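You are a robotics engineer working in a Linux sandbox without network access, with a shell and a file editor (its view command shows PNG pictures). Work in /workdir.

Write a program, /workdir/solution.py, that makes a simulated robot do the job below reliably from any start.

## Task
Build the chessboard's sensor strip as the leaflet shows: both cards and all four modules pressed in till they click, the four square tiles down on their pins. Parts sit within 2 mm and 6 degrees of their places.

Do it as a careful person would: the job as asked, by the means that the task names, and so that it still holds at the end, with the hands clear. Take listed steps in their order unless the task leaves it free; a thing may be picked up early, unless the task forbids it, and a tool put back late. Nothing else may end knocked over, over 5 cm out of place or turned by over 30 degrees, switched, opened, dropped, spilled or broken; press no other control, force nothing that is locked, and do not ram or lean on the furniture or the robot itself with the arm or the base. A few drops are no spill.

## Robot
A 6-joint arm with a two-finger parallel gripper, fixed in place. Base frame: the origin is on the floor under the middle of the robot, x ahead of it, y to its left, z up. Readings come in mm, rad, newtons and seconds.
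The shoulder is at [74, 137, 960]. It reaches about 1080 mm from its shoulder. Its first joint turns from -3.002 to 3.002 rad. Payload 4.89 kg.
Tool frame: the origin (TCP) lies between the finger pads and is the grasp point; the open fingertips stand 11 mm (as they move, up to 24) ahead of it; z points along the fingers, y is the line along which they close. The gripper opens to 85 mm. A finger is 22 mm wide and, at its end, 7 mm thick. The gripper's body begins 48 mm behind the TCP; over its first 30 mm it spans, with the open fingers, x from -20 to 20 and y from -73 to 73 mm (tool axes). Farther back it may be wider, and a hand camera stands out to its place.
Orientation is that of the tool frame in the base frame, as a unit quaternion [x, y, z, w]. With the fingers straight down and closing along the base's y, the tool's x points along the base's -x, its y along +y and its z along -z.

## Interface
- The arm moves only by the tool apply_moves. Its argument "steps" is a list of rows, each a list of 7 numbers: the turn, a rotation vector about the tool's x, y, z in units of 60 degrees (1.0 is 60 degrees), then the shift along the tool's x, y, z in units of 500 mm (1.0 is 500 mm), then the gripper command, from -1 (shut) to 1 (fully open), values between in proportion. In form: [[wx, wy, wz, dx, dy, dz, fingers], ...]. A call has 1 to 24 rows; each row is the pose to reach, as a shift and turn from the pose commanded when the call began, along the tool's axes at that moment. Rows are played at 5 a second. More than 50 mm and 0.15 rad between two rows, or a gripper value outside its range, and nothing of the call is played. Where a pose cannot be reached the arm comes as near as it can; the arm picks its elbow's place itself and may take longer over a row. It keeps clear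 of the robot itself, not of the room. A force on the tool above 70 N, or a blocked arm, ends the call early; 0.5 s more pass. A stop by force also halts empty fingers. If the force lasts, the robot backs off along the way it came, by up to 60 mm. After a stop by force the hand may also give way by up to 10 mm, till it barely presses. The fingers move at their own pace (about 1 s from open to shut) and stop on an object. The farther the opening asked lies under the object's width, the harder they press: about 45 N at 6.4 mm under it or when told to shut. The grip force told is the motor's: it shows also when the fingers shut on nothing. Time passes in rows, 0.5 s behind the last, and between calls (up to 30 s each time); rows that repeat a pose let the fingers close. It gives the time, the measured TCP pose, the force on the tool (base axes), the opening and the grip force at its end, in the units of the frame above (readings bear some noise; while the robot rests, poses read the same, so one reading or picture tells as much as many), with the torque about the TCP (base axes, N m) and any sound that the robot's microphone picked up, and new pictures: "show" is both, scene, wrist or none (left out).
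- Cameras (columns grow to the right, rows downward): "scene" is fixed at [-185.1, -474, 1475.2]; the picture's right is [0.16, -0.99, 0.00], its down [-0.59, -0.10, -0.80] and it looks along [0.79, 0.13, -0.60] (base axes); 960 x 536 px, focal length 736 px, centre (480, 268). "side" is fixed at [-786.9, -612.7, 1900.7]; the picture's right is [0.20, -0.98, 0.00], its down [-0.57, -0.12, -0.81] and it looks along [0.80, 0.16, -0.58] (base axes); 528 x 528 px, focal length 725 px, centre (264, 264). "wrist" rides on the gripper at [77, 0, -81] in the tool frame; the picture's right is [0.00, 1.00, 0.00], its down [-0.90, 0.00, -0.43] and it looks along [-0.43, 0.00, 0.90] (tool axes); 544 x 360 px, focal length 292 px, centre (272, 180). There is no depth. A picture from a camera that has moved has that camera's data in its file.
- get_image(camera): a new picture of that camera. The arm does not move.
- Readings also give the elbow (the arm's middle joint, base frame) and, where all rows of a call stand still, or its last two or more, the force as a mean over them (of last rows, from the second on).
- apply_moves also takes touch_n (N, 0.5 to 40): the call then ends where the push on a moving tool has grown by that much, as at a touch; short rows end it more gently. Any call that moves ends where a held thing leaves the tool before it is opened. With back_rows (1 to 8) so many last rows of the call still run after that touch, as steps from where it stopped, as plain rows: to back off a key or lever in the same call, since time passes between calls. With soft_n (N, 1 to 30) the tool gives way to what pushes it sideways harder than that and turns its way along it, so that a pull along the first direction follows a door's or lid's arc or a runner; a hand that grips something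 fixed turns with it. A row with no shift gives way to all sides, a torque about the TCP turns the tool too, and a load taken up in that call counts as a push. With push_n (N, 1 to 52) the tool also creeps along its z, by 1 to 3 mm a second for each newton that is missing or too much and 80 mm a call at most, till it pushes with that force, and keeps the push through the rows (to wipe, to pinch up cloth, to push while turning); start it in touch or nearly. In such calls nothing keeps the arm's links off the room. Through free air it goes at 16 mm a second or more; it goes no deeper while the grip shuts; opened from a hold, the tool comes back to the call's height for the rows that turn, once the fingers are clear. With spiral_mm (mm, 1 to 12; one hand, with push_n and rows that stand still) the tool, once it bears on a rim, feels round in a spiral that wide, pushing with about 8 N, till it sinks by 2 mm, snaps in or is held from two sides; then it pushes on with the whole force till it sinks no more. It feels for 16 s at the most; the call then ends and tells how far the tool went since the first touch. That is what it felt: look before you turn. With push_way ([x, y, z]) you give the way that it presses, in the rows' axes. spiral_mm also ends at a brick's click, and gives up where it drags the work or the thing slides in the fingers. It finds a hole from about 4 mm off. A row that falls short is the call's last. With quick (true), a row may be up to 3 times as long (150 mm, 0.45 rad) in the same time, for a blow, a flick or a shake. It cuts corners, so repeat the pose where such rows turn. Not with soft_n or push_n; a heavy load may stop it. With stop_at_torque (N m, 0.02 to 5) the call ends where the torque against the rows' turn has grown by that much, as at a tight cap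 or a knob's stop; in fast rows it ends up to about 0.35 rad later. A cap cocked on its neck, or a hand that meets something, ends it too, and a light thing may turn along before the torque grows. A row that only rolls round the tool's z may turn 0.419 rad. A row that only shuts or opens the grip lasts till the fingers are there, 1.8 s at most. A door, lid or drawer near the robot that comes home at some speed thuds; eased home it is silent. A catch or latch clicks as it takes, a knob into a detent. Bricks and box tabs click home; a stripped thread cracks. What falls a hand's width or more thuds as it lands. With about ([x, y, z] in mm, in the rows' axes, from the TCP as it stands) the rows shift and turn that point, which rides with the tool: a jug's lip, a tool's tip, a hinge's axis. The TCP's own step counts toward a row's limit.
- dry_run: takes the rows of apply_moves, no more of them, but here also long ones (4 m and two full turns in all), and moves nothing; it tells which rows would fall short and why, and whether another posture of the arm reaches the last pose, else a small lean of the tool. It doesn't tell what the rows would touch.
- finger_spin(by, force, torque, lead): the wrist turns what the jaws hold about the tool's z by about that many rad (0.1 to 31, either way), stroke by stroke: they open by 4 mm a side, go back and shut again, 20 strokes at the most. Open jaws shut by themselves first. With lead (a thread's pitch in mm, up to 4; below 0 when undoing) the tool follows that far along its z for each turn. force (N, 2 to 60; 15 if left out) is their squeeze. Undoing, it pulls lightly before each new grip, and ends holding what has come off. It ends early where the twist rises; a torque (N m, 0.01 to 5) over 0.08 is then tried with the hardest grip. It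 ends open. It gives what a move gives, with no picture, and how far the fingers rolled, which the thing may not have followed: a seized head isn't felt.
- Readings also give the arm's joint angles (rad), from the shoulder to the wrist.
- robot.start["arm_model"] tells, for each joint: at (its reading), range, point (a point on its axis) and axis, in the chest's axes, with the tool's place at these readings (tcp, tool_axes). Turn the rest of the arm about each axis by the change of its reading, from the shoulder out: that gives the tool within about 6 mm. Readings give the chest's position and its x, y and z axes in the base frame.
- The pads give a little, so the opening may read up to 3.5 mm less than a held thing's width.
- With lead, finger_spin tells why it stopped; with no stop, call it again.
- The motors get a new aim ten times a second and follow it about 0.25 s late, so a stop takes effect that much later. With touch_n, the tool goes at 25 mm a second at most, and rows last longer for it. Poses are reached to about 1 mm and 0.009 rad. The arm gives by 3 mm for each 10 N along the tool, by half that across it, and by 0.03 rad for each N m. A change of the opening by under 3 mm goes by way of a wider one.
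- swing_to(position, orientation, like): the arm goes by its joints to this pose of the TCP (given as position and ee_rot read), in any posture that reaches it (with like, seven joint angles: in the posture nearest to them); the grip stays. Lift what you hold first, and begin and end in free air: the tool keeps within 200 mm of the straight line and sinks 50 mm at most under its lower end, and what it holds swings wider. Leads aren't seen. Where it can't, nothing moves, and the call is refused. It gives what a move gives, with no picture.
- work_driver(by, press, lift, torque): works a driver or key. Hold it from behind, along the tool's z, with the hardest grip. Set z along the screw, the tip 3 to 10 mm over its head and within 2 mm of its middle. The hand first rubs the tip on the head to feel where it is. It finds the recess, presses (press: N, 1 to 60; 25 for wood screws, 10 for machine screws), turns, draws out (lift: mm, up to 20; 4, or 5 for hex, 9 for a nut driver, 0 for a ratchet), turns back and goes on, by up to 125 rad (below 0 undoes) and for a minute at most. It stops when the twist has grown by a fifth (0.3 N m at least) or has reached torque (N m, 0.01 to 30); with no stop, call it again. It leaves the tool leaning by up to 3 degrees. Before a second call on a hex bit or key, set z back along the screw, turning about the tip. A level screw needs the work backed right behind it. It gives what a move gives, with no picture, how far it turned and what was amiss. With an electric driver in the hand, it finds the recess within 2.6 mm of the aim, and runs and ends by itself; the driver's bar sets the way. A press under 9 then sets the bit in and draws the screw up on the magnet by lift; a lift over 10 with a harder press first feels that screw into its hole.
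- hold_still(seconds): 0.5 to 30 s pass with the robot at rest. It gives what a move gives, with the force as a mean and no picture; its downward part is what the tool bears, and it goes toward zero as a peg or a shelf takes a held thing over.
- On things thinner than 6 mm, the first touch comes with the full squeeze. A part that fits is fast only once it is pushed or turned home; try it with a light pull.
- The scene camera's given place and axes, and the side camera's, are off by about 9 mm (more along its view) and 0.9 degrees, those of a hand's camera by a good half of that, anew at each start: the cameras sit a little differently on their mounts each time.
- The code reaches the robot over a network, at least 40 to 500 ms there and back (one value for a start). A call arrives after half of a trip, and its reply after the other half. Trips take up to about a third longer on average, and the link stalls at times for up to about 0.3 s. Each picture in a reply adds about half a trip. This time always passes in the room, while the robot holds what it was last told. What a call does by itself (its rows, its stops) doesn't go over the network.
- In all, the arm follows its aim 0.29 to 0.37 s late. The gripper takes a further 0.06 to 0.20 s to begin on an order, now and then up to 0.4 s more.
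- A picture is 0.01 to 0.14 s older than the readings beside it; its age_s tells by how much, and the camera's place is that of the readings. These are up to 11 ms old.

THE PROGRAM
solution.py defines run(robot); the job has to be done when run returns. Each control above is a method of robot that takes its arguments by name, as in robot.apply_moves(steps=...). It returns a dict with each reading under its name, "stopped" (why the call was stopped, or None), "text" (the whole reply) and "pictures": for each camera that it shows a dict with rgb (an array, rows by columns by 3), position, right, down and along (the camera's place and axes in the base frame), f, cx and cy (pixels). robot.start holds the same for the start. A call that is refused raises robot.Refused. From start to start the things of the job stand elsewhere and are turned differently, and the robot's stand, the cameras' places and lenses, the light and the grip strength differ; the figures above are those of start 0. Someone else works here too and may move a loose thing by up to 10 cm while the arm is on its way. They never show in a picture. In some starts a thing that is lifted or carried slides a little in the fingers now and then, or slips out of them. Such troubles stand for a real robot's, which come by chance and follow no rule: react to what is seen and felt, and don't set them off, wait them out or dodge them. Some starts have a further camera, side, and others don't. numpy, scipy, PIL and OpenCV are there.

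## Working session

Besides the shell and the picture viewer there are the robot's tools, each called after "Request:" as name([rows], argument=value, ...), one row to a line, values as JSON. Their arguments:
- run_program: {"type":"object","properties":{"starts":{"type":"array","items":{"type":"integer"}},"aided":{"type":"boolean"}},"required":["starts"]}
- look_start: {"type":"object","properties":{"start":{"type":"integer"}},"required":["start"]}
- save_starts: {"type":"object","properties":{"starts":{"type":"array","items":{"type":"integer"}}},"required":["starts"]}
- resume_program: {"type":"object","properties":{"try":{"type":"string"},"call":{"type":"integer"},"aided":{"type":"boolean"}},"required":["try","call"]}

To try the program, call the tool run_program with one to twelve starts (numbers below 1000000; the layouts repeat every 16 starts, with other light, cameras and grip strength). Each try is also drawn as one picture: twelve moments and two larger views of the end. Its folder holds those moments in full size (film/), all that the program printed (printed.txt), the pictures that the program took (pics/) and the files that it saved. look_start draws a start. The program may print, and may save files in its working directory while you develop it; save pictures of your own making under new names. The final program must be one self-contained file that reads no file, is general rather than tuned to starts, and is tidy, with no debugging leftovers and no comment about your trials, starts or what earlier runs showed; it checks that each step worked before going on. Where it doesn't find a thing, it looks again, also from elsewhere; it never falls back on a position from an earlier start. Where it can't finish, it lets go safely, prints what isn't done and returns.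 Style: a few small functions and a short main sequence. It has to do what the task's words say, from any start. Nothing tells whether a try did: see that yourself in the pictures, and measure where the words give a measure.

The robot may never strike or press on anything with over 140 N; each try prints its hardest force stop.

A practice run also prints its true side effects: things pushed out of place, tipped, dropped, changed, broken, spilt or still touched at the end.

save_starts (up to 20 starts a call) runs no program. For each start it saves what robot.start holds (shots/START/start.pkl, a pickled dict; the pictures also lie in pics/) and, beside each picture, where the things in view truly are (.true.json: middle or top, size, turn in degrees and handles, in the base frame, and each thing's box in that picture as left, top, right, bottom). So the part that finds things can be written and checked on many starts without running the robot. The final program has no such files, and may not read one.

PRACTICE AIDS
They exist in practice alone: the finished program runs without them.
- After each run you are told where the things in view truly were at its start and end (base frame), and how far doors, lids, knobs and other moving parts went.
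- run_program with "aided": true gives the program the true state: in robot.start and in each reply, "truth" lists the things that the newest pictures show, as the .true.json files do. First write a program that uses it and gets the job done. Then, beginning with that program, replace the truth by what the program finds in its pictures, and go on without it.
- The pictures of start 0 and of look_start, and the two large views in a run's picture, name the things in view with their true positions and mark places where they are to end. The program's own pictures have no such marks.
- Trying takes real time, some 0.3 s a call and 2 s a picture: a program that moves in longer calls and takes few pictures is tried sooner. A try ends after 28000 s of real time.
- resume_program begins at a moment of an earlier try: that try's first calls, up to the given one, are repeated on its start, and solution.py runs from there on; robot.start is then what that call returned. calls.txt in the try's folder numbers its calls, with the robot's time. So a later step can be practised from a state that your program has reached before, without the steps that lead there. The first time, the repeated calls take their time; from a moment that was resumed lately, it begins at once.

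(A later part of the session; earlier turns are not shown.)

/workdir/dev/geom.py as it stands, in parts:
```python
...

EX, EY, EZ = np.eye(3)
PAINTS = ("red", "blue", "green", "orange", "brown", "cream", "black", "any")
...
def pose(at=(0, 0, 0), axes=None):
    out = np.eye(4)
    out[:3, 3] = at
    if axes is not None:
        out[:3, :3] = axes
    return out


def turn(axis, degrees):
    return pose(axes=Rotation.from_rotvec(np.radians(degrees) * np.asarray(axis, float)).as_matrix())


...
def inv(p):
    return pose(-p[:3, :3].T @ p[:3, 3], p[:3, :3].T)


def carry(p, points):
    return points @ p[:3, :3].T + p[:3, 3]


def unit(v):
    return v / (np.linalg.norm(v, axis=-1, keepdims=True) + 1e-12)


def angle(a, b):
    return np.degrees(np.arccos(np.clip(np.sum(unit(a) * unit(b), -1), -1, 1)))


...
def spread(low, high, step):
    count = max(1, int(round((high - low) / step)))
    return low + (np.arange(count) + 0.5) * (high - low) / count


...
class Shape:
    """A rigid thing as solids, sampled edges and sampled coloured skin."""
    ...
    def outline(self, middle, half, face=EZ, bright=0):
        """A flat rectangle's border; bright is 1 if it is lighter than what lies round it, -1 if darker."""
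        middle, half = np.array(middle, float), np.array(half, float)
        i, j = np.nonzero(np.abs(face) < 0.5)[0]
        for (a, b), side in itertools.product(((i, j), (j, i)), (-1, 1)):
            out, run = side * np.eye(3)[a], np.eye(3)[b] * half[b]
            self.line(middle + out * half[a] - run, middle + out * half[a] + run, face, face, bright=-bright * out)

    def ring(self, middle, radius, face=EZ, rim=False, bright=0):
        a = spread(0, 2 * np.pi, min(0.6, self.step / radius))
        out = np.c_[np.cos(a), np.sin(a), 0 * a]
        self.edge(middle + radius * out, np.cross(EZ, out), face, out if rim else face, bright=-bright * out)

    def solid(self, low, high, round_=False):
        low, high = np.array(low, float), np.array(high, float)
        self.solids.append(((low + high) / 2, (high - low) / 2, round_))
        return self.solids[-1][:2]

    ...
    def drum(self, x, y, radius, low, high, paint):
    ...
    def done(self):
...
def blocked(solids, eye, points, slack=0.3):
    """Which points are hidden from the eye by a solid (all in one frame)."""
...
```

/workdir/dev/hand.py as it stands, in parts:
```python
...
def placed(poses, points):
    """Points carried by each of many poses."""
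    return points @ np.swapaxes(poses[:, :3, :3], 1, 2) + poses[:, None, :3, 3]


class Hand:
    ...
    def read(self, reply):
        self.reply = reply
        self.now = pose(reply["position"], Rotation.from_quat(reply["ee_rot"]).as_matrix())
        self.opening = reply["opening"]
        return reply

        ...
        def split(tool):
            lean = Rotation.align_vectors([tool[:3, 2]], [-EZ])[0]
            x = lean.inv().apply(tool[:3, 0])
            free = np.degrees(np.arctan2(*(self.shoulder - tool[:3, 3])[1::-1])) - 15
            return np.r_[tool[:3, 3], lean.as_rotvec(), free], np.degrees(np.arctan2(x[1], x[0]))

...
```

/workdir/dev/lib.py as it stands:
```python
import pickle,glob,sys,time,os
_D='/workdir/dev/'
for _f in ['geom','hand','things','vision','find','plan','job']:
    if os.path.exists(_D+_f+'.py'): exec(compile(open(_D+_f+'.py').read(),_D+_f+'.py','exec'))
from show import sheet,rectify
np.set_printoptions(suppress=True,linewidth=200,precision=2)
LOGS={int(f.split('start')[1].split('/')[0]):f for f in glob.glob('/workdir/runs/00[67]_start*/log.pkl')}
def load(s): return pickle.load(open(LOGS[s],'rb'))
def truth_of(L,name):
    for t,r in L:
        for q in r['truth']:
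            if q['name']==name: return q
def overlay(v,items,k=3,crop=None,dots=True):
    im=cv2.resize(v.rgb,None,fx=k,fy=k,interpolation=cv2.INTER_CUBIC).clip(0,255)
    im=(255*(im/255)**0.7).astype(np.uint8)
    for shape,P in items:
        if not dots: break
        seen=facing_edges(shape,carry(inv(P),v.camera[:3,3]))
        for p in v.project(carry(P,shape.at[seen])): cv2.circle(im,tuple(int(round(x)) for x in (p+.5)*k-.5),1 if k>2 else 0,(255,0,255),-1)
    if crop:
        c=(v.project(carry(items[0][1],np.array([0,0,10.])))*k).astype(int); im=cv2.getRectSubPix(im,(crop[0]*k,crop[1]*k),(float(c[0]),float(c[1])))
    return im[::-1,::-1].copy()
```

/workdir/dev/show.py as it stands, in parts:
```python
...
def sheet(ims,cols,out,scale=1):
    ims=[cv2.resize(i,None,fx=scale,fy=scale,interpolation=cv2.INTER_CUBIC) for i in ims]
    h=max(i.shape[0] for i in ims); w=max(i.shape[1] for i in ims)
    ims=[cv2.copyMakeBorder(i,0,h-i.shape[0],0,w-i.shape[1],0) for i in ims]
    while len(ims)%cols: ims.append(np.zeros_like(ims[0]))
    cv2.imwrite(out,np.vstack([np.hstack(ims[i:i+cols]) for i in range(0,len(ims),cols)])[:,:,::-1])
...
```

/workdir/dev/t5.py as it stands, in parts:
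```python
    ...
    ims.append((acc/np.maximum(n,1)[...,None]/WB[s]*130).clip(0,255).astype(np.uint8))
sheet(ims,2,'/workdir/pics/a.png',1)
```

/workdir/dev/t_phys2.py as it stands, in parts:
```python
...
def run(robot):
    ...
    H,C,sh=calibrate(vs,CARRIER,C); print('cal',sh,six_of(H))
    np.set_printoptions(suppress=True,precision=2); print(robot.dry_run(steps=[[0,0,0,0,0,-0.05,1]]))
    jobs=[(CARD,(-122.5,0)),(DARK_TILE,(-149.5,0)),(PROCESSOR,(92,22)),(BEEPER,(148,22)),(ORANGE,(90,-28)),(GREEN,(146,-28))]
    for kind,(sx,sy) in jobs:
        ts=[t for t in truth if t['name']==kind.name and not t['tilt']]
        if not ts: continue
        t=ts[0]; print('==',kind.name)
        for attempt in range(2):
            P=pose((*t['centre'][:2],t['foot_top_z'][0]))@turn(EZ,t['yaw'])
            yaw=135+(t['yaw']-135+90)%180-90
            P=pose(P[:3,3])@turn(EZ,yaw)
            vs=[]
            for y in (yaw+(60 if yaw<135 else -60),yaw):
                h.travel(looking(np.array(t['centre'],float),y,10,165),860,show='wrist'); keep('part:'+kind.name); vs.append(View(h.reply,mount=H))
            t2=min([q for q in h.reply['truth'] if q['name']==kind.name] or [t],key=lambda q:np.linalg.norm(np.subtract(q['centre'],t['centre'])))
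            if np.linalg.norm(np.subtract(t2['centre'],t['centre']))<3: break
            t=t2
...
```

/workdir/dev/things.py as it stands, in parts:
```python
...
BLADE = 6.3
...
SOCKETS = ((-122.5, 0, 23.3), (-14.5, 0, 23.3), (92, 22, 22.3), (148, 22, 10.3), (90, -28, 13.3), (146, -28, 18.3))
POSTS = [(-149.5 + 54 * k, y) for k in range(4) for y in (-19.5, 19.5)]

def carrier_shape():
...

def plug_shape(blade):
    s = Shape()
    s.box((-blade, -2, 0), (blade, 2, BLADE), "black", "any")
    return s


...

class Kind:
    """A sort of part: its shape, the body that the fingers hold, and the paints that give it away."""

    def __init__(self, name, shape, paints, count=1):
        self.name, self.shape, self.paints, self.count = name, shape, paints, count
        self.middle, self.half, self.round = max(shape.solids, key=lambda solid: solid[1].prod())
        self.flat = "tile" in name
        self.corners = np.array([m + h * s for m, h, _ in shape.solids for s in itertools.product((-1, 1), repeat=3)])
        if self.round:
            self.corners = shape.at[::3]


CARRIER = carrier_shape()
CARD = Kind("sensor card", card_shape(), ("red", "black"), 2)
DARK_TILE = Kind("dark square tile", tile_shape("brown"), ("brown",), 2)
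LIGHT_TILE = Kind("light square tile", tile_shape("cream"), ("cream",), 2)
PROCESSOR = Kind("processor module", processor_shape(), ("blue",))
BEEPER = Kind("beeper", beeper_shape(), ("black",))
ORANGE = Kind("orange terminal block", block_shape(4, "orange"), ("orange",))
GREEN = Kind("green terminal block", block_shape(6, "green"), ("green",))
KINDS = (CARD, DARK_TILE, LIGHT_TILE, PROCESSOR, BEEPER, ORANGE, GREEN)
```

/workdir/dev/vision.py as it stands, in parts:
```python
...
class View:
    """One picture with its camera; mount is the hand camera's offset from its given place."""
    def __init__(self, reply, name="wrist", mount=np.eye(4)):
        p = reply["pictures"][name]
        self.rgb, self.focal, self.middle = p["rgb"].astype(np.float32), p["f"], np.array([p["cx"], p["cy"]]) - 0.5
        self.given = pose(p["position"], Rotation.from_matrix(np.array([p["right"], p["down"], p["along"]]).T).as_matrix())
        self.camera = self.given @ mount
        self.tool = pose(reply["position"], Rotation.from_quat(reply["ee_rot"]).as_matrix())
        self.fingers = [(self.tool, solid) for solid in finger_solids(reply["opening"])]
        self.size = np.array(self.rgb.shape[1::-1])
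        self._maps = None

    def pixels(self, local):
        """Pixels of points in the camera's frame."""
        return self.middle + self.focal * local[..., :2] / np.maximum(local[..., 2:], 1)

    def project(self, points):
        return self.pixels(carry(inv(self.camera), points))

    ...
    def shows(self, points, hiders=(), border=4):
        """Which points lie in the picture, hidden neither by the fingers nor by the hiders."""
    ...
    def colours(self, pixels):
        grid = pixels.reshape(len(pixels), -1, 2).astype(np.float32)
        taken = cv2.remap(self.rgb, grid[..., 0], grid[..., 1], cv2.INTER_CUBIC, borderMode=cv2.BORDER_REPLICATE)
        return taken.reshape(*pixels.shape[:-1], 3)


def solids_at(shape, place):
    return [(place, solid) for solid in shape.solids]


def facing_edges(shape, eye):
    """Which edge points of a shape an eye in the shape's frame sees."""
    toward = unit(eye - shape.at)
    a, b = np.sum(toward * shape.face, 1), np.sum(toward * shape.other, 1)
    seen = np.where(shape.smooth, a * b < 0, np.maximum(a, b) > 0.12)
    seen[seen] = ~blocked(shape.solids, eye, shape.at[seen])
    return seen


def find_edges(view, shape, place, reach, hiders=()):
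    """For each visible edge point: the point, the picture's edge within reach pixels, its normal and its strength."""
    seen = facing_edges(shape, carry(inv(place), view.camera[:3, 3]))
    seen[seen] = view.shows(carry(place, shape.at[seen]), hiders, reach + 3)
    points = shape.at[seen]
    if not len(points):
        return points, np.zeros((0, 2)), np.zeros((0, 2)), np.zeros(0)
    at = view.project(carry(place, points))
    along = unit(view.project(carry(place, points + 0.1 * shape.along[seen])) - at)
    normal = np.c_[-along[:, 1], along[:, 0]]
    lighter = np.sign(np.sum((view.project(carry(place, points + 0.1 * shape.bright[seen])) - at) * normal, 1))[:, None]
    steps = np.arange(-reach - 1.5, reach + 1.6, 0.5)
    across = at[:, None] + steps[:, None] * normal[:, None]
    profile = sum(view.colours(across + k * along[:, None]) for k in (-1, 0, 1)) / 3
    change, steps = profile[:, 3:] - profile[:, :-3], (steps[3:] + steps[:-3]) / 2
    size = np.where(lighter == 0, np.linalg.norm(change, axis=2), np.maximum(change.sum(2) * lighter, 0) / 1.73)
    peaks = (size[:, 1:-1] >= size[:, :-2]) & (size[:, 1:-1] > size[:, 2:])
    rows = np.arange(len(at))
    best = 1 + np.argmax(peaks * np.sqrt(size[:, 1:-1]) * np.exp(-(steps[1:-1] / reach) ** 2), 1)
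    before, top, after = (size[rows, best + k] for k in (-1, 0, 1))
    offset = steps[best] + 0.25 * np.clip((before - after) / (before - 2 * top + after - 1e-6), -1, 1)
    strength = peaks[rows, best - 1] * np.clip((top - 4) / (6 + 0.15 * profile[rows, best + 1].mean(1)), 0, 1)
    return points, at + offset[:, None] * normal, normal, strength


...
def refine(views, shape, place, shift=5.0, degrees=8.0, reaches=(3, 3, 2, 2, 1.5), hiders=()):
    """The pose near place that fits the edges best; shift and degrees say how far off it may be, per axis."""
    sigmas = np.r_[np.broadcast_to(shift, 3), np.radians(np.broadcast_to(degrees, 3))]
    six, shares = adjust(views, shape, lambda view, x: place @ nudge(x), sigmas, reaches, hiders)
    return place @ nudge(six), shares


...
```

```bash
cd /workdir/dev; python - <<'EOF'
s=open('things.py').read()
s=s.replace('''def plug_shape(blade):''','''def board_shape():
    s = Shape(6.0)
    s.solid((-380, -155, -BOARD_THICK), (380, 155, 0))
    s.outline((0, 0, 0), (380, 155, 0))
    for (x, y, half), side in itertools.product(RAILS, (-5.7, 5.7)):
        s.solid((x - half, y + side - 2.7, 0), (x + half, y + side + 2.7, 7))
        s.outline((x, y + side, 7), (half, 2.7, 0), bright=1)
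    return s.done()


def plug_shape(blade):''')
s=s.replace('''POSTS = [''','''BOARD_THICK = 14.0
RAILS = ((125, -95, 17), (215, -95, 9), (300, -95, 12), (300, -25, 21), (300, 40, 22), (300, 105, 22))
POSTS = [''')
s=s.replace('''CARRIER = carrier_shape()
''','''CARRIER, BOARD = carrier_shape(), board_shape()
''')
s=s.replace('''        if self.round:
            self.corners = shape.at[::3]
''','''        if self.round:
            self.corners = shape.at[::3]
        self.radius = np.linalg.norm(self.half[:2])
        self.tabulate()

    def tabulate(self):
        """Thin out skin and edges, and note how much each point counts when seen from each direction."""
        shape, chance = self.shape, np.random.default_rng(0)
        spots, edges = (chance.permutation(len(p))[:count] for p, count in ((shape.spots, 240), (shape.at, 180)))
        self.probes = np.vstack([shape.spots[spots], shape.at[edges], shape.at[edges] + shape.along[edges]]).astype(np.float32)
        self.spot_paints = shape.paints[spots]
        eyes = self.middle + 180 * SIGHTS[:, None]
        facing = np.sum(unit(eyes - shape.spots[spots]) * shape.normals[spots], -1)
        shown = np.maximum(facing, 0) * shape.areas[spots] * ~blocked(shape.solids, eyes, shape.spots[spots])
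        lined = facing_edges(shape, eyes, edges)
        self.spot_weights, self.edge_weights = (np.float32(w / w.sum(1).mean()) for w in (shown, lined))
''')
s=s.replace('''class Kind:''','''SIGHTS = np.array([(np.cos(a) * np.sqrt(1 - z * z), np.sin(a) * np.sqrt(1 - z * z), z)
                   for z in spread(-1, 1, 2 / 24) for a in spread(-np.pi, np.pi, np.pi / 24)])


def sight_number(toward):
    """The nearest of SIGHTS for unit vectors."""
    level = np.clip((toward[:, 2] + 1) * 12, 0, 23).astype(int)
    return 48 * level + np.clip((np.arctan2(toward[:, 1], toward[:, 0]) / np.pi + 1) * 24, 0, 47).astype(int)


class Kind:''')
open('things.py','w').write(s)
v=open('vision.py').read()
a=v.index('def facing_edges'); b=v.index('def find_edges')
v=v[:a]+v[b:]
v=v.replace("        self._maps = None\n","")
open('vision.py','w').write(v)
g=open('geom.py').read()
g+='''

def facing_edges(shape, eye, which=slice(None)):
    """Which edge points of a shape an eye in the shape's frame sees."""
    toward = unit(eye - shape.at[which])
    a, b = np.sum(toward * shape.face[which], -1), np.sum(toward * shape.other[which], -1)
    return np.where(shape.smooth[which], a * b < 0, np.maximum(a, b) > 0.12) & ~blocked(shape.solids, eye, shape.at[which])
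'''
open('geom.py','w').write(g)
EOF
cat > find.py <<'EOF'
# ---------------------------------------------------------------- finding parts

# Typical shades as (log red over green, log blue over green, brightness), with the board's grey as white.
SHADES = {
    "board": ((0, 0, 0.55), (0, 0, 0.9), (0, 0, 1.5)),
    "table": ((-0.2, 0.16, 1.05), (-0.19, 0.17, 0.55)),
    "deck": ((-0.55, -0.38, 0.8), (-0.45, -0.32, 0.4)),
    "red": ((0.9, -0.07, 1.0), (0.55, -0.05, 1.0), (0.65, -0.03, 0.45)),
    "blue": ((-0.25, 0.4, 0.85), (-0.16, 0.35, 0.38)),
    "green": ((-0.4, -0.42, 1.15), (-0.35, -0.34, 0.6), (-0.3, -0.26, 0.3)),
    "orange": ((0.58, -0.5, 1.35), (0.52, -0.36, 0.65), (0.44, -0.24, 0.35)),
    "brown": ((0.3, -0.23, 0.7), (0.25, -0.15, 0.35)),
    "cream": ((0.12, -0.26, 1.4), (0.12, -0.24, 0.7)),
    "black": ((0, 0.02, 0.15), (0, 0, 0.33)),
}
DIRECTIONS = 8


def tints(rgb, white):
    logs = np.log(cv2.GaussianBlur(np.float32(rgb / white), (0, 0), 0.7) + 0.06)
    return np.dstack([logs[..., 0] - logs[..., 1], logs[..., 2] - logs[..., 1], 0.22 * logs.max(2)]), logs


def shade_gaps(tint):
    """For each name in SHADES, how far each pixel is from its nearest shade."""
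    return {name: np.min([np.linalg.norm(tint - np.float32((r, b, 0.22 * np.log(light + 0.06))), axis=-1)
                          for r, b, light in shades], 0) for name, shades in SHADES.items()}


class Clues:
    """A view as maps from -1 to 1: how much each pixel looks like each paint, and like an edge of each direction."""

    def __init__(self, view, white, carrier):
        self.view = view
        tint, logs = tints(view.rgb, white)
        gaps = shade_gaps(tint)
        gaps["deck"][~self.mask([(carrier, CARRIER.solids[0])])] = 9
        ground = np.min([gaps[name] for name in ("board", "table", "deck")], 0)
        coloured = np.min([gaps[paint] for paint in PAINTS[:6]], 0)
        maps = [np.minimum(ground, coloured + 0.08) - gaps[paint] for paint in PAINTS[:7]]
        maps = [np.clip(m / 0.1, -1, 1) for m in maps] + [np.clip((ground - np.minimum(coloured, gaps["black"])) / 0.2, -0.3, 0.5)]
        dx, dy = (cv2.Sobel(logs, cv2.CV_32F, *order, scale=1 / 8) for order in ((1, 0), (0, 1)))
        across = [np.linalg.norm(dy * np.cos(a) - dx * np.sin(a), axis=2) for a in np.arange(DIRECTIONS) * np.pi / DIRECTIONS]
        maps += [np.clip((across[k] - across[k - DIRECTIONS // 2] - 0.015) / 0.08, 0, 1) - 0.2 for k in range(DIRECTIONS)]
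        self.maps = np.float32([cv2.GaussianBlur(np.float32(m), (0, 0), 0.9) for m in maps])
        self.maps[:, self.mask(view.fingers)] = 0
        self.maps[:, [0, -1]] = self.maps[:, :, [0, -1]] = 0

    def mask(self, solids, grow=0.0):
        """The pixels that these placed solids cover."""
        covered = np.zeros(self.view.size[::-1], np.uint8)
        for place, (middle, half, _) in solids:
            corners = carry(inv(self.view.camera) @ place, middle + (half + grow) * CORNERS)
            if corners[:, 2].max() > 10:
                cv2.fillConvexPoly(covered, cv2.convexHull(np.int32(np.round(self.view.pixels(corners)))), 1)
        return covered > 0

    def discount(self, solids):
        """What these solids cover is explained, and speaks for no further part."""
        covered = self.mask(solids, 0.5)
        self.maps[:, covered] = np.minimum(self.maps[:, covered], 0)

    def likeness(self, kind, poses):
        """How well the picture shows the part at each of these poses: about 1 for a match."""
        local = np.float32(inv(self.view.camera) @ poses)
        eye = -np.einsum("nji,nj->ni", local[:, :3, :3], local[:, :3, 3])
        sight = sight_number(unit(eye - kind.middle))
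        points = (local[:, :3, :3].reshape(-1, 3) @ kind.probes.T).reshape(len(poses), 3, -1) + local[:, :3, 3:]
        scale = np.float32(self.view.focal) / np.maximum(points[:, 2], 1)
        x, y = points[:, 0] * scale, points[:, 1] * scale
        spots, edges = len(kind.spot_paints), kind.edge_weights.shape[1]
        run = [c[:, -edges:] - c[:, spots:-edges] for c in (y, x)]
        direction = np.int32(np.arctan2(*run) * np.float32(DIRECTIONS / np.pi) + np.float32(DIRECTIONS + 0.5)) % DIRECTIONS
        column, row = (np.int32(np.clip(c[:, :-edges] + np.float32(mid + 0.5), 0, size - 1))
                       for c, mid, size in zip((x, y), self.view.middle, self.view.size))
        cell, page = row * int(self.view.size[0]) + column, self.maps[0].size
        skin = self.maps.take(cell[:, :spots] + np.int32(kind.spot_paints * page)) * kind.spot_weights[sight]
        lines = self.maps.take(cell[:, spots:] + (direction + len(PAINTS)) * page) * kind.edge_weights[sight]
        return 0.6 * skin.sum(1) + 1.2 * lines.sum(1)


CHANCE = np.random.default_rng(1)


def likeness(clues, kind, poses):
    return np.mean([c.likeness(kind, poses) for c in clues], 0)


def shaken(kind, poses, shifts, spins):
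    """Poses shifted, and turned about the part's middle, in the base frame."""
    middles = placed(poses, kind.middle[None])[:, 0]
    out = poses.copy()
    out[:, :3, :3] = Rotation.from_rotvec(spins).as_matrix() @ poses[:, :3, :3]
    out[:, :3, 3] = middles + shifts - out[:, :3, :3] @ kind.middle
    return out


def distinct(kind, poses, scores, count, apart):
    """The best poses, no two of them alike; a half turn about the part's z changes nothing."""
    middles, keep = placed(poses, kind.middle[None])[:, 0], []
    for k in np.argsort(-scores)[:20 * count]:
        twist = np.abs(np.sum(poses[keep, :3, 0] * poses[k, :3, 0], 1))
        lean = np.sum(poses[keep, :3, 2] * poses[k, :3, 2], 1)
        turned = np.arccos(np.clip(np.minimum(twist, np.abs(lean) if kind.flat else lean), -1, 1))
        if len(keep) < count and np.all(np.linalg.norm(middles[keep] - middles[k], axis=1) + 20 * turned > apart):
            keep.append(k)
    return poses[keep], scores[keep]


def climb(clues, kind, poses, vary, count=40):
    """Improve the best of many poses by ever smaller random changes; gives the few best that differ."""
    poses, scores = distinct(kind, poses, likeness(clues, kind, poses), count, 6)
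    for scale in np.geomspace(1, 0.1, 14):
        brood = 700 // len(poses)
        tried = vary(np.repeat(poses, brood, 0), scale)
        marks = likeness(clues, kind, tried).reshape(-1, brood)
        better, best = marks.max(1) > scores, marks.argmax(1) + brood * np.arange(len(poses))
        poses[better], scores[better] = tried[best[better]], marks.max(1)[better]
        poses, scores = distinct(kind, poses, scores, max(5, int(count * scale)), 4)
    return poses, scores


def dropped(kind, poses, supports):
    """The poses raised or lowered till the part touches what lies under it."""
    poses = poses.copy()
    poses[:, 2, 3] += rise_needed(supports, placed(poses, kind.corners)).max(1)
    return poses


def rise_needed(supports, points):
    """How far each point lies under the top of the highest support at its place."""
    top = np.full(points.shape[:-1], -1e3)
    low, high = points.reshape(-1, 3).min(0), points.reshape(-1, 3).max(0)
    for place, (middle, half, _) in supports:
        centre, span = carry(place, middle), np.abs(place[:3, :3]) @ half
        if np.all(centre[:2] - span[:2] < high[:2]) and np.all(centre[:2] + span[:2] > low[:2]):
            under = np.all(np.abs((points[..., :2] - centre[:2]) @ place[:2, :2]) < half[:2] - 0.5, -1)
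            top[under] = np.maximum(top[under], centre[2] + span[2])
    return top - points[..., 2]


def search(clues, kind, near, within, supports, count=4000):
    """The likeliest ways for a part to lie with its middle near a point."""
    def vary(poses, scale):
        n = len(poses)
        spins = CHANCE.normal(0, scale * min(0.35, 6 / kind.radius), (n, 3))
        spins[:, :2] *= CHANCE.random((n, 1)) < 0.5
        spins += poses[:, :3, 0] * CHANCE.normal(0, 0.3 * scale, (n, 1)) * (CHANCE.random((n, 1)) < 0.3)
        spins += poses[:, :3, 2] * CHANCE.normal(0, 1.2 * scale, (n, 1)) * (CHANCE.random((n, 1)) < 0.3 * kind.round)
        return dropped(kind, shaken(kind, poses, CHANCE.normal(0, 3.5 * scale, (n, 3)), spins), supports)

    faces = np.array([np.eye(4)] * 4 + [turn(EX, 33), turn(EX, 90), turn(EX, 90), turn(EX, 180), turn(EY, 90)])
    poses = pose(near - kind.middle) @ faces[CHANCE.integers(1 if kind.flat else len(faces), size=count)]
    poses[:, :3, 3] = near - poses[:, :3, :3] @ kind.middle
    poses = shaken(kind, poses, 0, CHANCE.normal(0, 0.33, (count, 3)) * (CHANCE.random((count, 1)) < 0.5))
    poses = shaken(kind, poses, CHANCE.normal(0, within / 2, (count, 3)), CHANCE.uniform(0, 2 * np.pi, (count, 1)) * EZ)
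    return climb(clues, kind, dropped(kind, poses, supports), vary)


def locate(clues, kind, near, within, supports):
    """The part's pose near a point, and how well the pictures bear it out."""
    views, found = [c.view for c in clues], []
    for guess in search(clues, kind, near, within, supports)[0][:4]:
        place, shares = refine(views, kind.shape, guess, (1.5, 1.5, 1.5), 4)
        afloat = abs(rise_needed(supports, carry(place, kind.corners)).max())
        found.append((place, likeness(clues, kind, place[None])[0] + shares.mean() - 0.05 * np.clip(afloat - 1.5, 0, 4)))
    return max(found, key=lambda f: f[1])
EOF
sed -i 's/^EX, EY, EZ = np.eye(3)$/EX, EY, EZ = np.eye(3)\nCORNERS = np.array(list(itertools.product((-1, 1), repeat=3)))/' geom.py
sed -i 's/np.array(\[m + h \* s for m, h, _ in shape.solids for s in itertools.product((-1, 1), repeat=3)\])/np.vstack([middle + half * CORNERS for middle, half, _ in shape.solids])/' things.py
cat > t7.py <<'EOF'
from lib import *
CAL=pickle.load(open('cal.pkl','rb')); WB=pickle.load(open('wb.pkl','rb'))
KN={k.name:k for k in KINDS}
def cases(s):
    L=load(s); g={}
    for t,r in L:
        if t.startswith('part'): g.setdefault(t,[]).append(r)
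    for t,rs in g.items():
        vs=[View(r,mount=CAL[s][0]) for r in rs]
        qs=[q for q in rs[-1]['truth'] if q['name']==t.split(':')[1]]
        if not qs: continue
        q=min(qs,key=lambda q:np.linalg.norm(vs[-1].project(np.array(q['centre']))-(272,190)))
        if np.linalg.norm(vs[0].project(np.array(q['centre']))-(272,190))>60: continue
        yield KN[q['name']],vs,q
def supports(s):
    C=CAL[s][1]; B=C@pose((0,-45,0))
    return solids_at(BOARD,B)+solids_at(CARRIER,C)+[(B,(np.array([0,0,-44.]),np.array([900,900,30.]),False))]
def err(kind,P,q):
    c=carry(P,kind.corners); lo,hi=kind.corners.min(0),kind.corners.max(0)
    tilt=angle(P[:3,2],EZ); tilt=min(tilt,180-tilt) if kind.flat else tilt
    yaw=np.degrees(np.arctan2(P[1,0],P[0,0]))
    return np.round(np.r_[carry(P,(lo+hi)/2)-q['centre'],(yaw-q['yaw']+90)%180-90,tilt-q['tilt']],1)
if __name__=='__main__':
  for s in map(int,sys.argv[1:]):
    ims=[]
    for kind,vs,q in cases(s):
        t0=time.time()
        if kind.round: vs=vs[2:4] if len(vs)>3 else vs
        cl=[Clues(v,WB[s],CAL[s][1]) for v in vs]; t1=time.time()
        P,sc=locate(cl,kind,np.array(q['centre'])+CHANCE.normal(0,2,3),8,supports(s))
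        print(s,kind.name[:8],q['tilt'],err(kind,P,q),round(sc,2),round(likeness(cl,kind,P[None])[0],2),round(t1-t0,1),round(time.time()-t1,1))
        ims+=[overlay(v,[(kind.shape,P)],2,(160,130)) for v in vs[:2]]
    sheet(ims,6,f'/workdir/pics/a{s}.png',1)
EOF
python t7.py 5 7
```

```text
5 light sq 14 [ 0.3 -0.9  0.6 -0.1 -0.4] 2.14 1.29 0.9 1.7
5 dark squ 27 [ 0.4 -0.8  0.6  0.2 -0.2] 1.95 1.12 0.9 1.3
5 dark squ 0 [-0.5 -0.3  0.1  0.4  0.1] 2.24 1.45 0.9 1.2
5 light sq 0 [ 0.1 -0.7  0.1  0.2  0.2] 2.27 1.39 1.0 1.2
5 green te 0 [-0.2 -1.1  0.7  0.6  0.8] 1.58 0.97 0.9 1.4
5 beeper 0 [-0.3 -1.  -0.  20.8  0.9] 1.7 0.94 0.9 1.5
5 sensor c 0 [ 0.5 -0.9  0.1 -0.3  0.2] 2.31 1.42 0.8 1.5
5 processo 0 [ 0.1 -1.4  0.4 -0.1  0.1] 1.78 1.02 0.9 1.6
5 sensor c 90 [ 0.1 -1.   0.4 -0.1 -0.8] 1.5 0.93 1.0 1.4
5 orange t 0 [ 0.4 -1.2  0.5 -0.4  0.1] 1.79 1.0 0.8 2.3
7 light sq 0 [ 0.2 -0.5 -0.1 -0.3  0.4] 2.44 1.58 1.3 1.6
7 light sq 12 [ 0.1 -0.4  0.7 -0.4  0.1] 2.14 1.3 1.3 1.4
7 dark squ 0 [ 0.2 -0.9 -0.2  0.1  0.1] 2.22 1.35 1.0 1.3
7 dark squ 0 [-0.3 -0.8 -0.2 -0.4  0.1] 2.48 1.58 1.1 1.9
7 green te 0 [-0.4 -0.6  0.5 -0.3  0.6] 1.75 1.05 0.8 1.6
7 beeper 0 [ 0.4 -0.9  0.1 -4.3  0.8] 1.64 0.98 0.9 2.8
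7 orange t 0 [-0.  -1.1  0.4 -0.2  0.5] 1.81 0.99 0.8 1.1
7 processo 0 [ 0.6 -1.   0.3 -0.1  0.3] 1.78 1.01 0.9 2.1
7 sensor c 0 [ 0.2 -0.7 -0.2 -0.4  0.5] 2.01 1.29 0.8 1.9
7 sensor c 180 [ 0.2 -0.6 -0.3  0.3 -0.5] 1.63 0.96 0.8 2.4
```

```bash
cd /workdir/dev; export OMP_NUM_THREADS=1 OPENBLAS_NUM_THREADS=1; (python t7.py 16 17 18 19 > /tmp/o1 &  python t7.py 20 26 29 > /tmp/o2; wait); cat /tmp/o1 /tmp/o2 | awk '{print}' | grep -v "squ 0\|sq 0" | cut -c1-75
```

```text
16 light sq 20 [ 0.2 -0.1  0.2  0.3  0.4] 2.31 1.41 1.1 1.6
16 processo 0 [ 0.3 -0.2  0.9 -0.2  0.7] 1.99 1.15 0.8 1.3
16 green te 0 [ 0.3  0.   1.1 -0.1  0.7] 1.81 1.03 0.8 1.7
16 sensor c 0 [0.5 0.4 0.3 0.  0.4] 2.32 1.45 0.9 1.7
16 orange t 0 [0.8 0.  1.  0.  0.3] 1.83 1.02 1.0 1.3
16 beeper 0 [  0.5   0.7   0.5 -25.    0.3] 1.56 0.87 0.9 1.7
16 sensor c 14 [ 0.8 -0.3  0.8  0.4 -0.1] 2.07 1.22 0.9 1.3
17 green te 0 [ 0.4 -0.3  0.8  0.4  1.3] 1.48 0.94 0.8 1.4
17 beeper 0 [ -0.4  -0.9  -0.1 -61.6   1.5] 1.9 1.21 0.8 1.6
17 sensor c 35 [-0.3 -0.4 -0.4 -0.2 -2.7] 1.7 1.13 0.8 1.8
17 orange t 0 [-0.6  0.   1.1  0.8  1.1] 1.56 0.88 1.4 1.1
17 sensor c 2 [-0.5 -0.2  0.2 -0.4 -0.6] 1.9 1.23 0.9 2.2
17 processo 0 [-0.4 -0.   0.7 -0.2  0.8] 1.69 1.05 0.8 1.8
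18 green te 90 [ 0.2  0.4 -0.5  0.2 -0.3] 1.84 1.15 1.0 1.6
18 beeper 0 [ 0.2  1.6 -0.3 80.7  0.6] 1.5 0.94 0.8 2.2
18 processo 0 [-0.2  0.8  0.1 -0.4  0.2] 1.79 1.02 1.5 2.4
18 sensor c 34 [ 0.1  0.5 -0.4  0.3 -0.2] 2.05 1.22 0.8 2.3
18 sensor c 24 [ 0.2  0.6  0.1 -0.   0.4] 2.07 1.31 1.2 2.0
18 orange t 0 [ 0.5  0.4 -0.1 -0.9  0.7] 1.98 1.18 1.7 2.3
19 light sq 19 [-0.5  0.5  0.6 -0.2  0.2] 2.06 1.27 1.3 1.6
19 green te 0 [-0.6 -0.3  1.   0.6  0.1] 1.8 1.07 1.3 1.9
19 processo 32 [-0.5  0.3  0.1  0.  -0.1] 1.88 1.09 1.4 3.0
19 sensor c 0 [-1.  -0.4  0.4 -0.1  0. ] 2.12 1.35 1.4 1.6
19 beeper 0 [ -1.1   0.2   0.6 -33.7   0.3] 1.66 1.02 1.1 3.1
19 sensor c 0 [-0.6  0.3  0.2  0.1  0.2] 2.09 1.33 1.6 2.5
20 dark squ 21 [ 0.3 -0.3  0.8 -0.5 -0.2] 2.03 1.22 1.0 1.4
20 light sq 21 [-0.2  0.2  0.8  0.6  0.3] 2.2 1.44 0.8 1.1
20 dark squ 18 [ 0.7 -0.4  0.6  0.2  0.5] 2.28 1.47 0.8 1.0
20 beeper 0 [  0.5  -0.2   0.8 -72.4   1.1] 1.64 1.02 1.1 1.8
20 sensor c 0 [ 0.6 -0.6  0.7  0.3  0.2] 2.05 1.26 0.9 1.2
20 orange t 90 [ 0.8 -0.4  0.7  0.9  0.2] 1.66 0.91 0.8 1.4
20 green te 0 [ 0.  -0.6  1.3  0.2  0.9] 1.55 0.85 0.9 1.2
20 sensor c 0 [ 0.5 -0.   0.5  0.5  0.1] 2.04 1.32 1.0 1.1
20 processo 0 [0.6 0.  1.3 0.2 0.5] 1.72 1.01 0.8 1.3
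26 dark squ 20 [0.6 0.2 0.6 0.3 0.1] 2.01 1.24 1.0 1.1
26 light sq 26 [ 0.2 -0.7  0.4  0.5 -0.1] 2.0 1.18 0.8 1.1
26 green te 0 [ 0.3 -0.2  0.8 -0.3  0.2] 1.79 1.03 0.9 1.4
26 beeper 0 [-0.1 -0.5  0.1 73.9  0.3] 1.76 1.05 0.9 1.9
26 processo 0 [ 0.4 -0.7  0.6  0.3  0.2] 1.81 1.06 0.9 1.4
26 orange t 0 [-0.2 -0.7  1.1  0.8  1. ] 1.84 1.07 0.9 1.3
26 sensor c 32 [ 0.5 -0.5 -0.1 -0.1 -1.5] 1.76 1.1 1.9 1.8
26 sensor c 14 [ 0.3 -0.2  0.8  0.4 -0.1] 2.01 1.21 0.9 1.5
29 light sq 24 [-0.1  0.1  0.6  0.   0.2] 2.36 1.44 0.9 1.4
29 green te 0 [ 0.2 -0.2  0.7 -0.5  0.7] 1.73 1.0 1.2 2.6
29 processo 0 [0.2 0.  0.4 0.  0.1] 1.62 0.93 0.8 1.4
29 orange t 0 [ 0.5  0.1  1.  -0.4  0.7] 1.81 1.0 2.2 1.4
29 sensor c 34 [ 0.7 -0.2  0.2 -0.2 -0.4] 2.22 1.35 1.5 2.3
29 sensor c 90 [ 1.1  0.1  0.1 -0.6 -3.2] 1.37 0.65 1.5 2.2
29 beeper 0 [  0.3  -0.1   0.3 -24.4   0.6] 1.72 1.06 1.7 2.1
```

```bash
cd /workdir/dev; cat > t8.py <<'EOF'
from t7 import *
out=[]
for s in sorted(LOGS):
    for kind,vs,q in cases(s):
        if not kind.round: continue
        P=pose((*q['centre'][:2],q['foot_top_z'][0]))@turn(EZ,q['yaw'])
        body=Shape(); body.drum(0,0,11.85,BLADE,17.9,'black'); body.ring(np.array([0,0,18.2]),2,bright=1); body.done()
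        P,sh=refine(vs,body,P,(2,2,1),(.1,.1,.01))
        out.append((s,vs,P))
pickle.dump(out,open('beep.pkl','wb'))
ims=[]
for s,vs,P in out:
    for v in vs[2:5]:
        k=6; c=v.project(carry(P,np.array([0,0,6.])))
        M=np.array([[k,0,150-k*c[0]],[0,k,110-k*c[1]]]); im=cv2.warpAffine(v.rgb,M,(300,220),flags=cv2.INTER_CUBIC)
        im=(255*(im.clip(0,255)/WB[s].mean()/0.8).clip(0,1)**0.6).astype(np.uint8)
        for p in v.project(carry(P,np.array([[x,y,0] for x in(-7,7) for y in (-2,2)]))): cv2.circle(im,tuple(int(a) for a in M@np.r_[p,1]),1,(255,0,255),-1)
        im=im[::-1,::-1].copy(); e=unit(v.camera[:3,3]-P[:3,3]); cv2.putText(im,f'{s} el{np.degrees(np.arcsin(e[2])):.0f}',(3,14),0,.5,(255,255,0)); ims.append(im)
sheet(ims,6,'/workdir/pics/a.png',1)
EOF
python t8.py
```

```text
(no output)
```

View /workdir/pics/a.png

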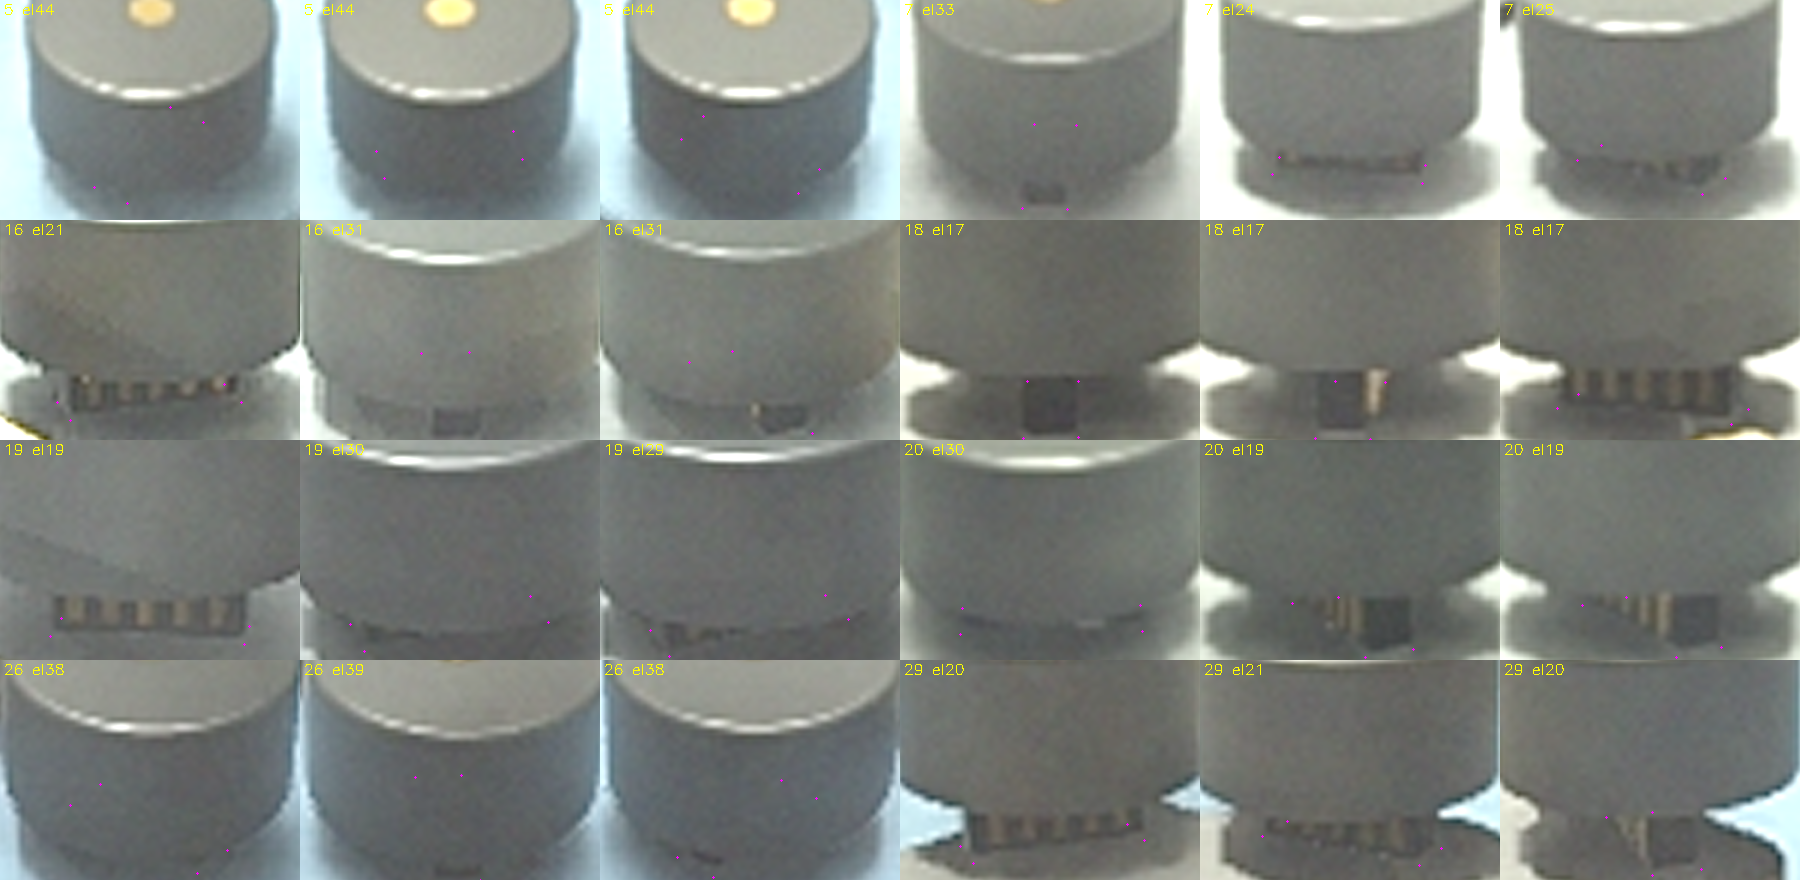

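```bash
cd /workdir/dev; cat > t9.py <<'EOF'
from t7 import *
def blade_turn(views, place, half=(6.4,1.8), z0=0.3,grow=0.5,plot=None):
    floor = np.array([(x, y, z0) for x in spread(-14, 14, 0.4) for y in spread(-14, 14, 0.4)])
    blade, disc = (np.array([0, 0, 3.2]), np.array([*half, 3.5]), False), (BEEPER.middle, BEEPER.half + grow, True)
    turns, evidence = np.arange(0, 180, 2.0), 0
    for view in views:
        eye = carry(inv(place), view.camera[:3, 3])
        points = floor[~blocked([disc], eye, floor) & view.shows(carry(place, floor))]
        hidden = np.array([blocked([blade], carry(turn(EZ, -t), eye), carry(turn(EZ, -t), points), 0) for t in turns])
        under = hidden.any(0)
        if under.sum() < 50: continue
        hidden, blue = hidden[:, under], view.colours(view.project(carry(place, points[under])))[:, 2]
        blue = np.minimum(blue, np.percentile(blue, 75))
        hidden, blue = hidden - hidden.mean(1, keepdims=True), blue - blue.mean()
        evidence = evidence - hidden @ blue / (np.linalg.norm(hidden, axis=1) + 1) / (np.linalg.norm(blue) + 1e-6) * np.sqrt(under.sum()/1000)
    if np.isscalar(evidence): return 0,0,0
    k=np.argmax(evidence); far=np.abs((turns-turns[k]+90)%180-90)>20
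    return (turns[k]+90)%180-90, round(evidence[k],2), round(evidence[far].max(),2)
D=pickle.load(open('beep.pkl','rb'))
for half,z0,grow in (((6.4,1.8),.3,.5),((6.4,1.8),.8,.3),((6.8,2),.3,.3)):
  print(half,z0,grow)
  for s,vs,P in D:
    print(s,[int(90-angle(v.camera[:3,3]-P[:3,3],EZ)) for v in vs[2:]],[tuple(map(float,blade_turn([v],P,half,z0,grow))) for v in vs[2:5]],tuple(map(float,blade_turn(vs,P,half,z0,grow))))
EOF
python t9.py
```

```text
(6.4, 1.8) 0.3 0.5
5 [43, 43, 44] [(0.0, 0.0, 0.0), (0.0, 0.0, 0.0), (0.0, 0.0, 0.0)] (0.0, 0.0, 0.0)
7 [33, 23, 24] [(0.0, 0.3, 0.05), (0.0, 0.56, 0.41), (2.0, 0.4, 0.3)] (0.0, 1.26, 0.75)
16 [21, 30, 31] [(0.0, 0.5, 0.35), (6.0, 0.31, 0.17), (8.0, 0.33, 0.18)] (0.0, 1.11, 0.77)
17 [] [] (0.0, 0.0, 0.0)
18 [17, 17, 16] [(-2.0, 0.8, 0.49), (0.0, 0.63, 0.49), (0.0, 0.55, 0.45)] (0.0, 1.94, 1.41)
19 [18, 30, 28] [(0.0, 0.58, 0.45), (0.0, 0.31, 0.13), (0.0, 0.31, 0.14)] (0.0, 1.21, 0.72)
20 [29, 18, 18] [(-74.0, 0.24, 0.11), (4.0, 0.65, 0.36), (6.0, 0.57, 0.3)] (4.0, 1.23, 0.62)
26 [37, 38, 38] [(-2.0, 0.09, 0.04), (0.0, 0.0, 0.0), (2.0, 0.14, 0.04)] (-2.0, 0.23, 0.07)
29 [19, 20, 20] [(0.0, 0.66, 0.54), (2.0, 0.52, 0.39), (0.0, 0.39, 0.23)] (0.0, 1.54, 1.1)
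(6.4, 1.8) 0.8 0.3
5 [43, 43, 44] [(0.0, 0.0, 0.0), (0.0, 0.0, 0.0), (0.0, 0.0, 0.0)] (0.0, 0.0, 0.0)
7 [33, 23, 24] [(0.0, 0.25, 0.02), (-2.0, 0.51, 0.36), (-2.0, 0.36, 0.24)] (-2.0, 1.12, 0.63)
16 [21, 30, 31] [(-2.0, 0.36, 0.3), (6.0, 0.24, 0.14), (2.0, 0.31, 0.19)] (4.0, 0.89, 0.57)
17 [] [] (0.0, 0.0, 0.0)
18 [17, 17, 16] [(-2.0, 0.7, 0.43), (0.0, 0.63, 0.46), (-24.0, 0.37, 0.34)] (-2.0, 1.63, 1.19)
19 [18, 30, 28] [(20.0, 0.36, 0.32), (8.0, 0.29, 0.14), (8.0, 0.29, 0.11)] (8.0, 0.9, 0.56)
20 [29, 18, 18] [(-74.0, 0.15, 0.13), (2.0, 0.56, 0.32), (2.0, 0.51, 0.26)] (6.0, 1.18, 0.56)
26 [37, 38, 38] [(-6.0, 0.12, 0.07), (0.0, 0.0, 0.0), (0.0, 0.0, 0.0)] (-6.0, 0.12, 0.07)
29 [19, 20, 20] [(-2.0, 0.49, 0.41), (18.0, 0.27, 0.24), (0.0, 0.37, 0.21)] (-2.0, 1.05, 0.85)
(6.8, 2) 0.3 0.3
5 [43, 43, 44] [(0.0, 0.0, 0.0), (0.0, 0.0, 0.0), (0.0, 0.0, 0.0)] (0.0, 0.0, 0.0)
7 [33, 23, 24] [(0.0, 0.37, 0.08), (8.0, 0.61, 0.51), (8.0, 0.41, 0.34)] (0.0, 1.35, 0.9)
16 [21, 30, 31] [(2.0, 0.46, 0.37), (4.0, 0.33, 0.24), (10.0, 0.34, 0.24)] (4.0, 1.12, 0.84)
17 [] [] (0.0, 0.0, 0.0)
18 [17, 17, 16] [(0.0, 0.83, 0.52), (-14.0, 0.6, 0.55), (-10.0, 0.53, 0.52)] (0.0, 1.91, 1.54)
19 [18, 30, 28] [(2.0, 0.63, 0.47), (-4.0, 0.32, 0.17), (-6.0, 0.27, 0.13)] (-4.0, 1.19, 0.83)
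20 [29, 18, 18] [(-78.0, 0.17, 0.13), (0.0, 0.66, 0.42), (0.0, 0.6, 0.38)] (0.0, 1.38, 0.79)
26 [37, 38, 38] [(0.0, 0.23, 0.13), (2.0, 0.23, 0.06), (-6.0, 0.21, 0.14)] (0.0, 0.65, 0.18)
29 [19, 20, 20] [(-8.0, 0.66, 0.58), (0.0, 0.53, 0.41), (-2.0, 0.36, 0.26)] (-2.0, 1.55, 1.2)
```

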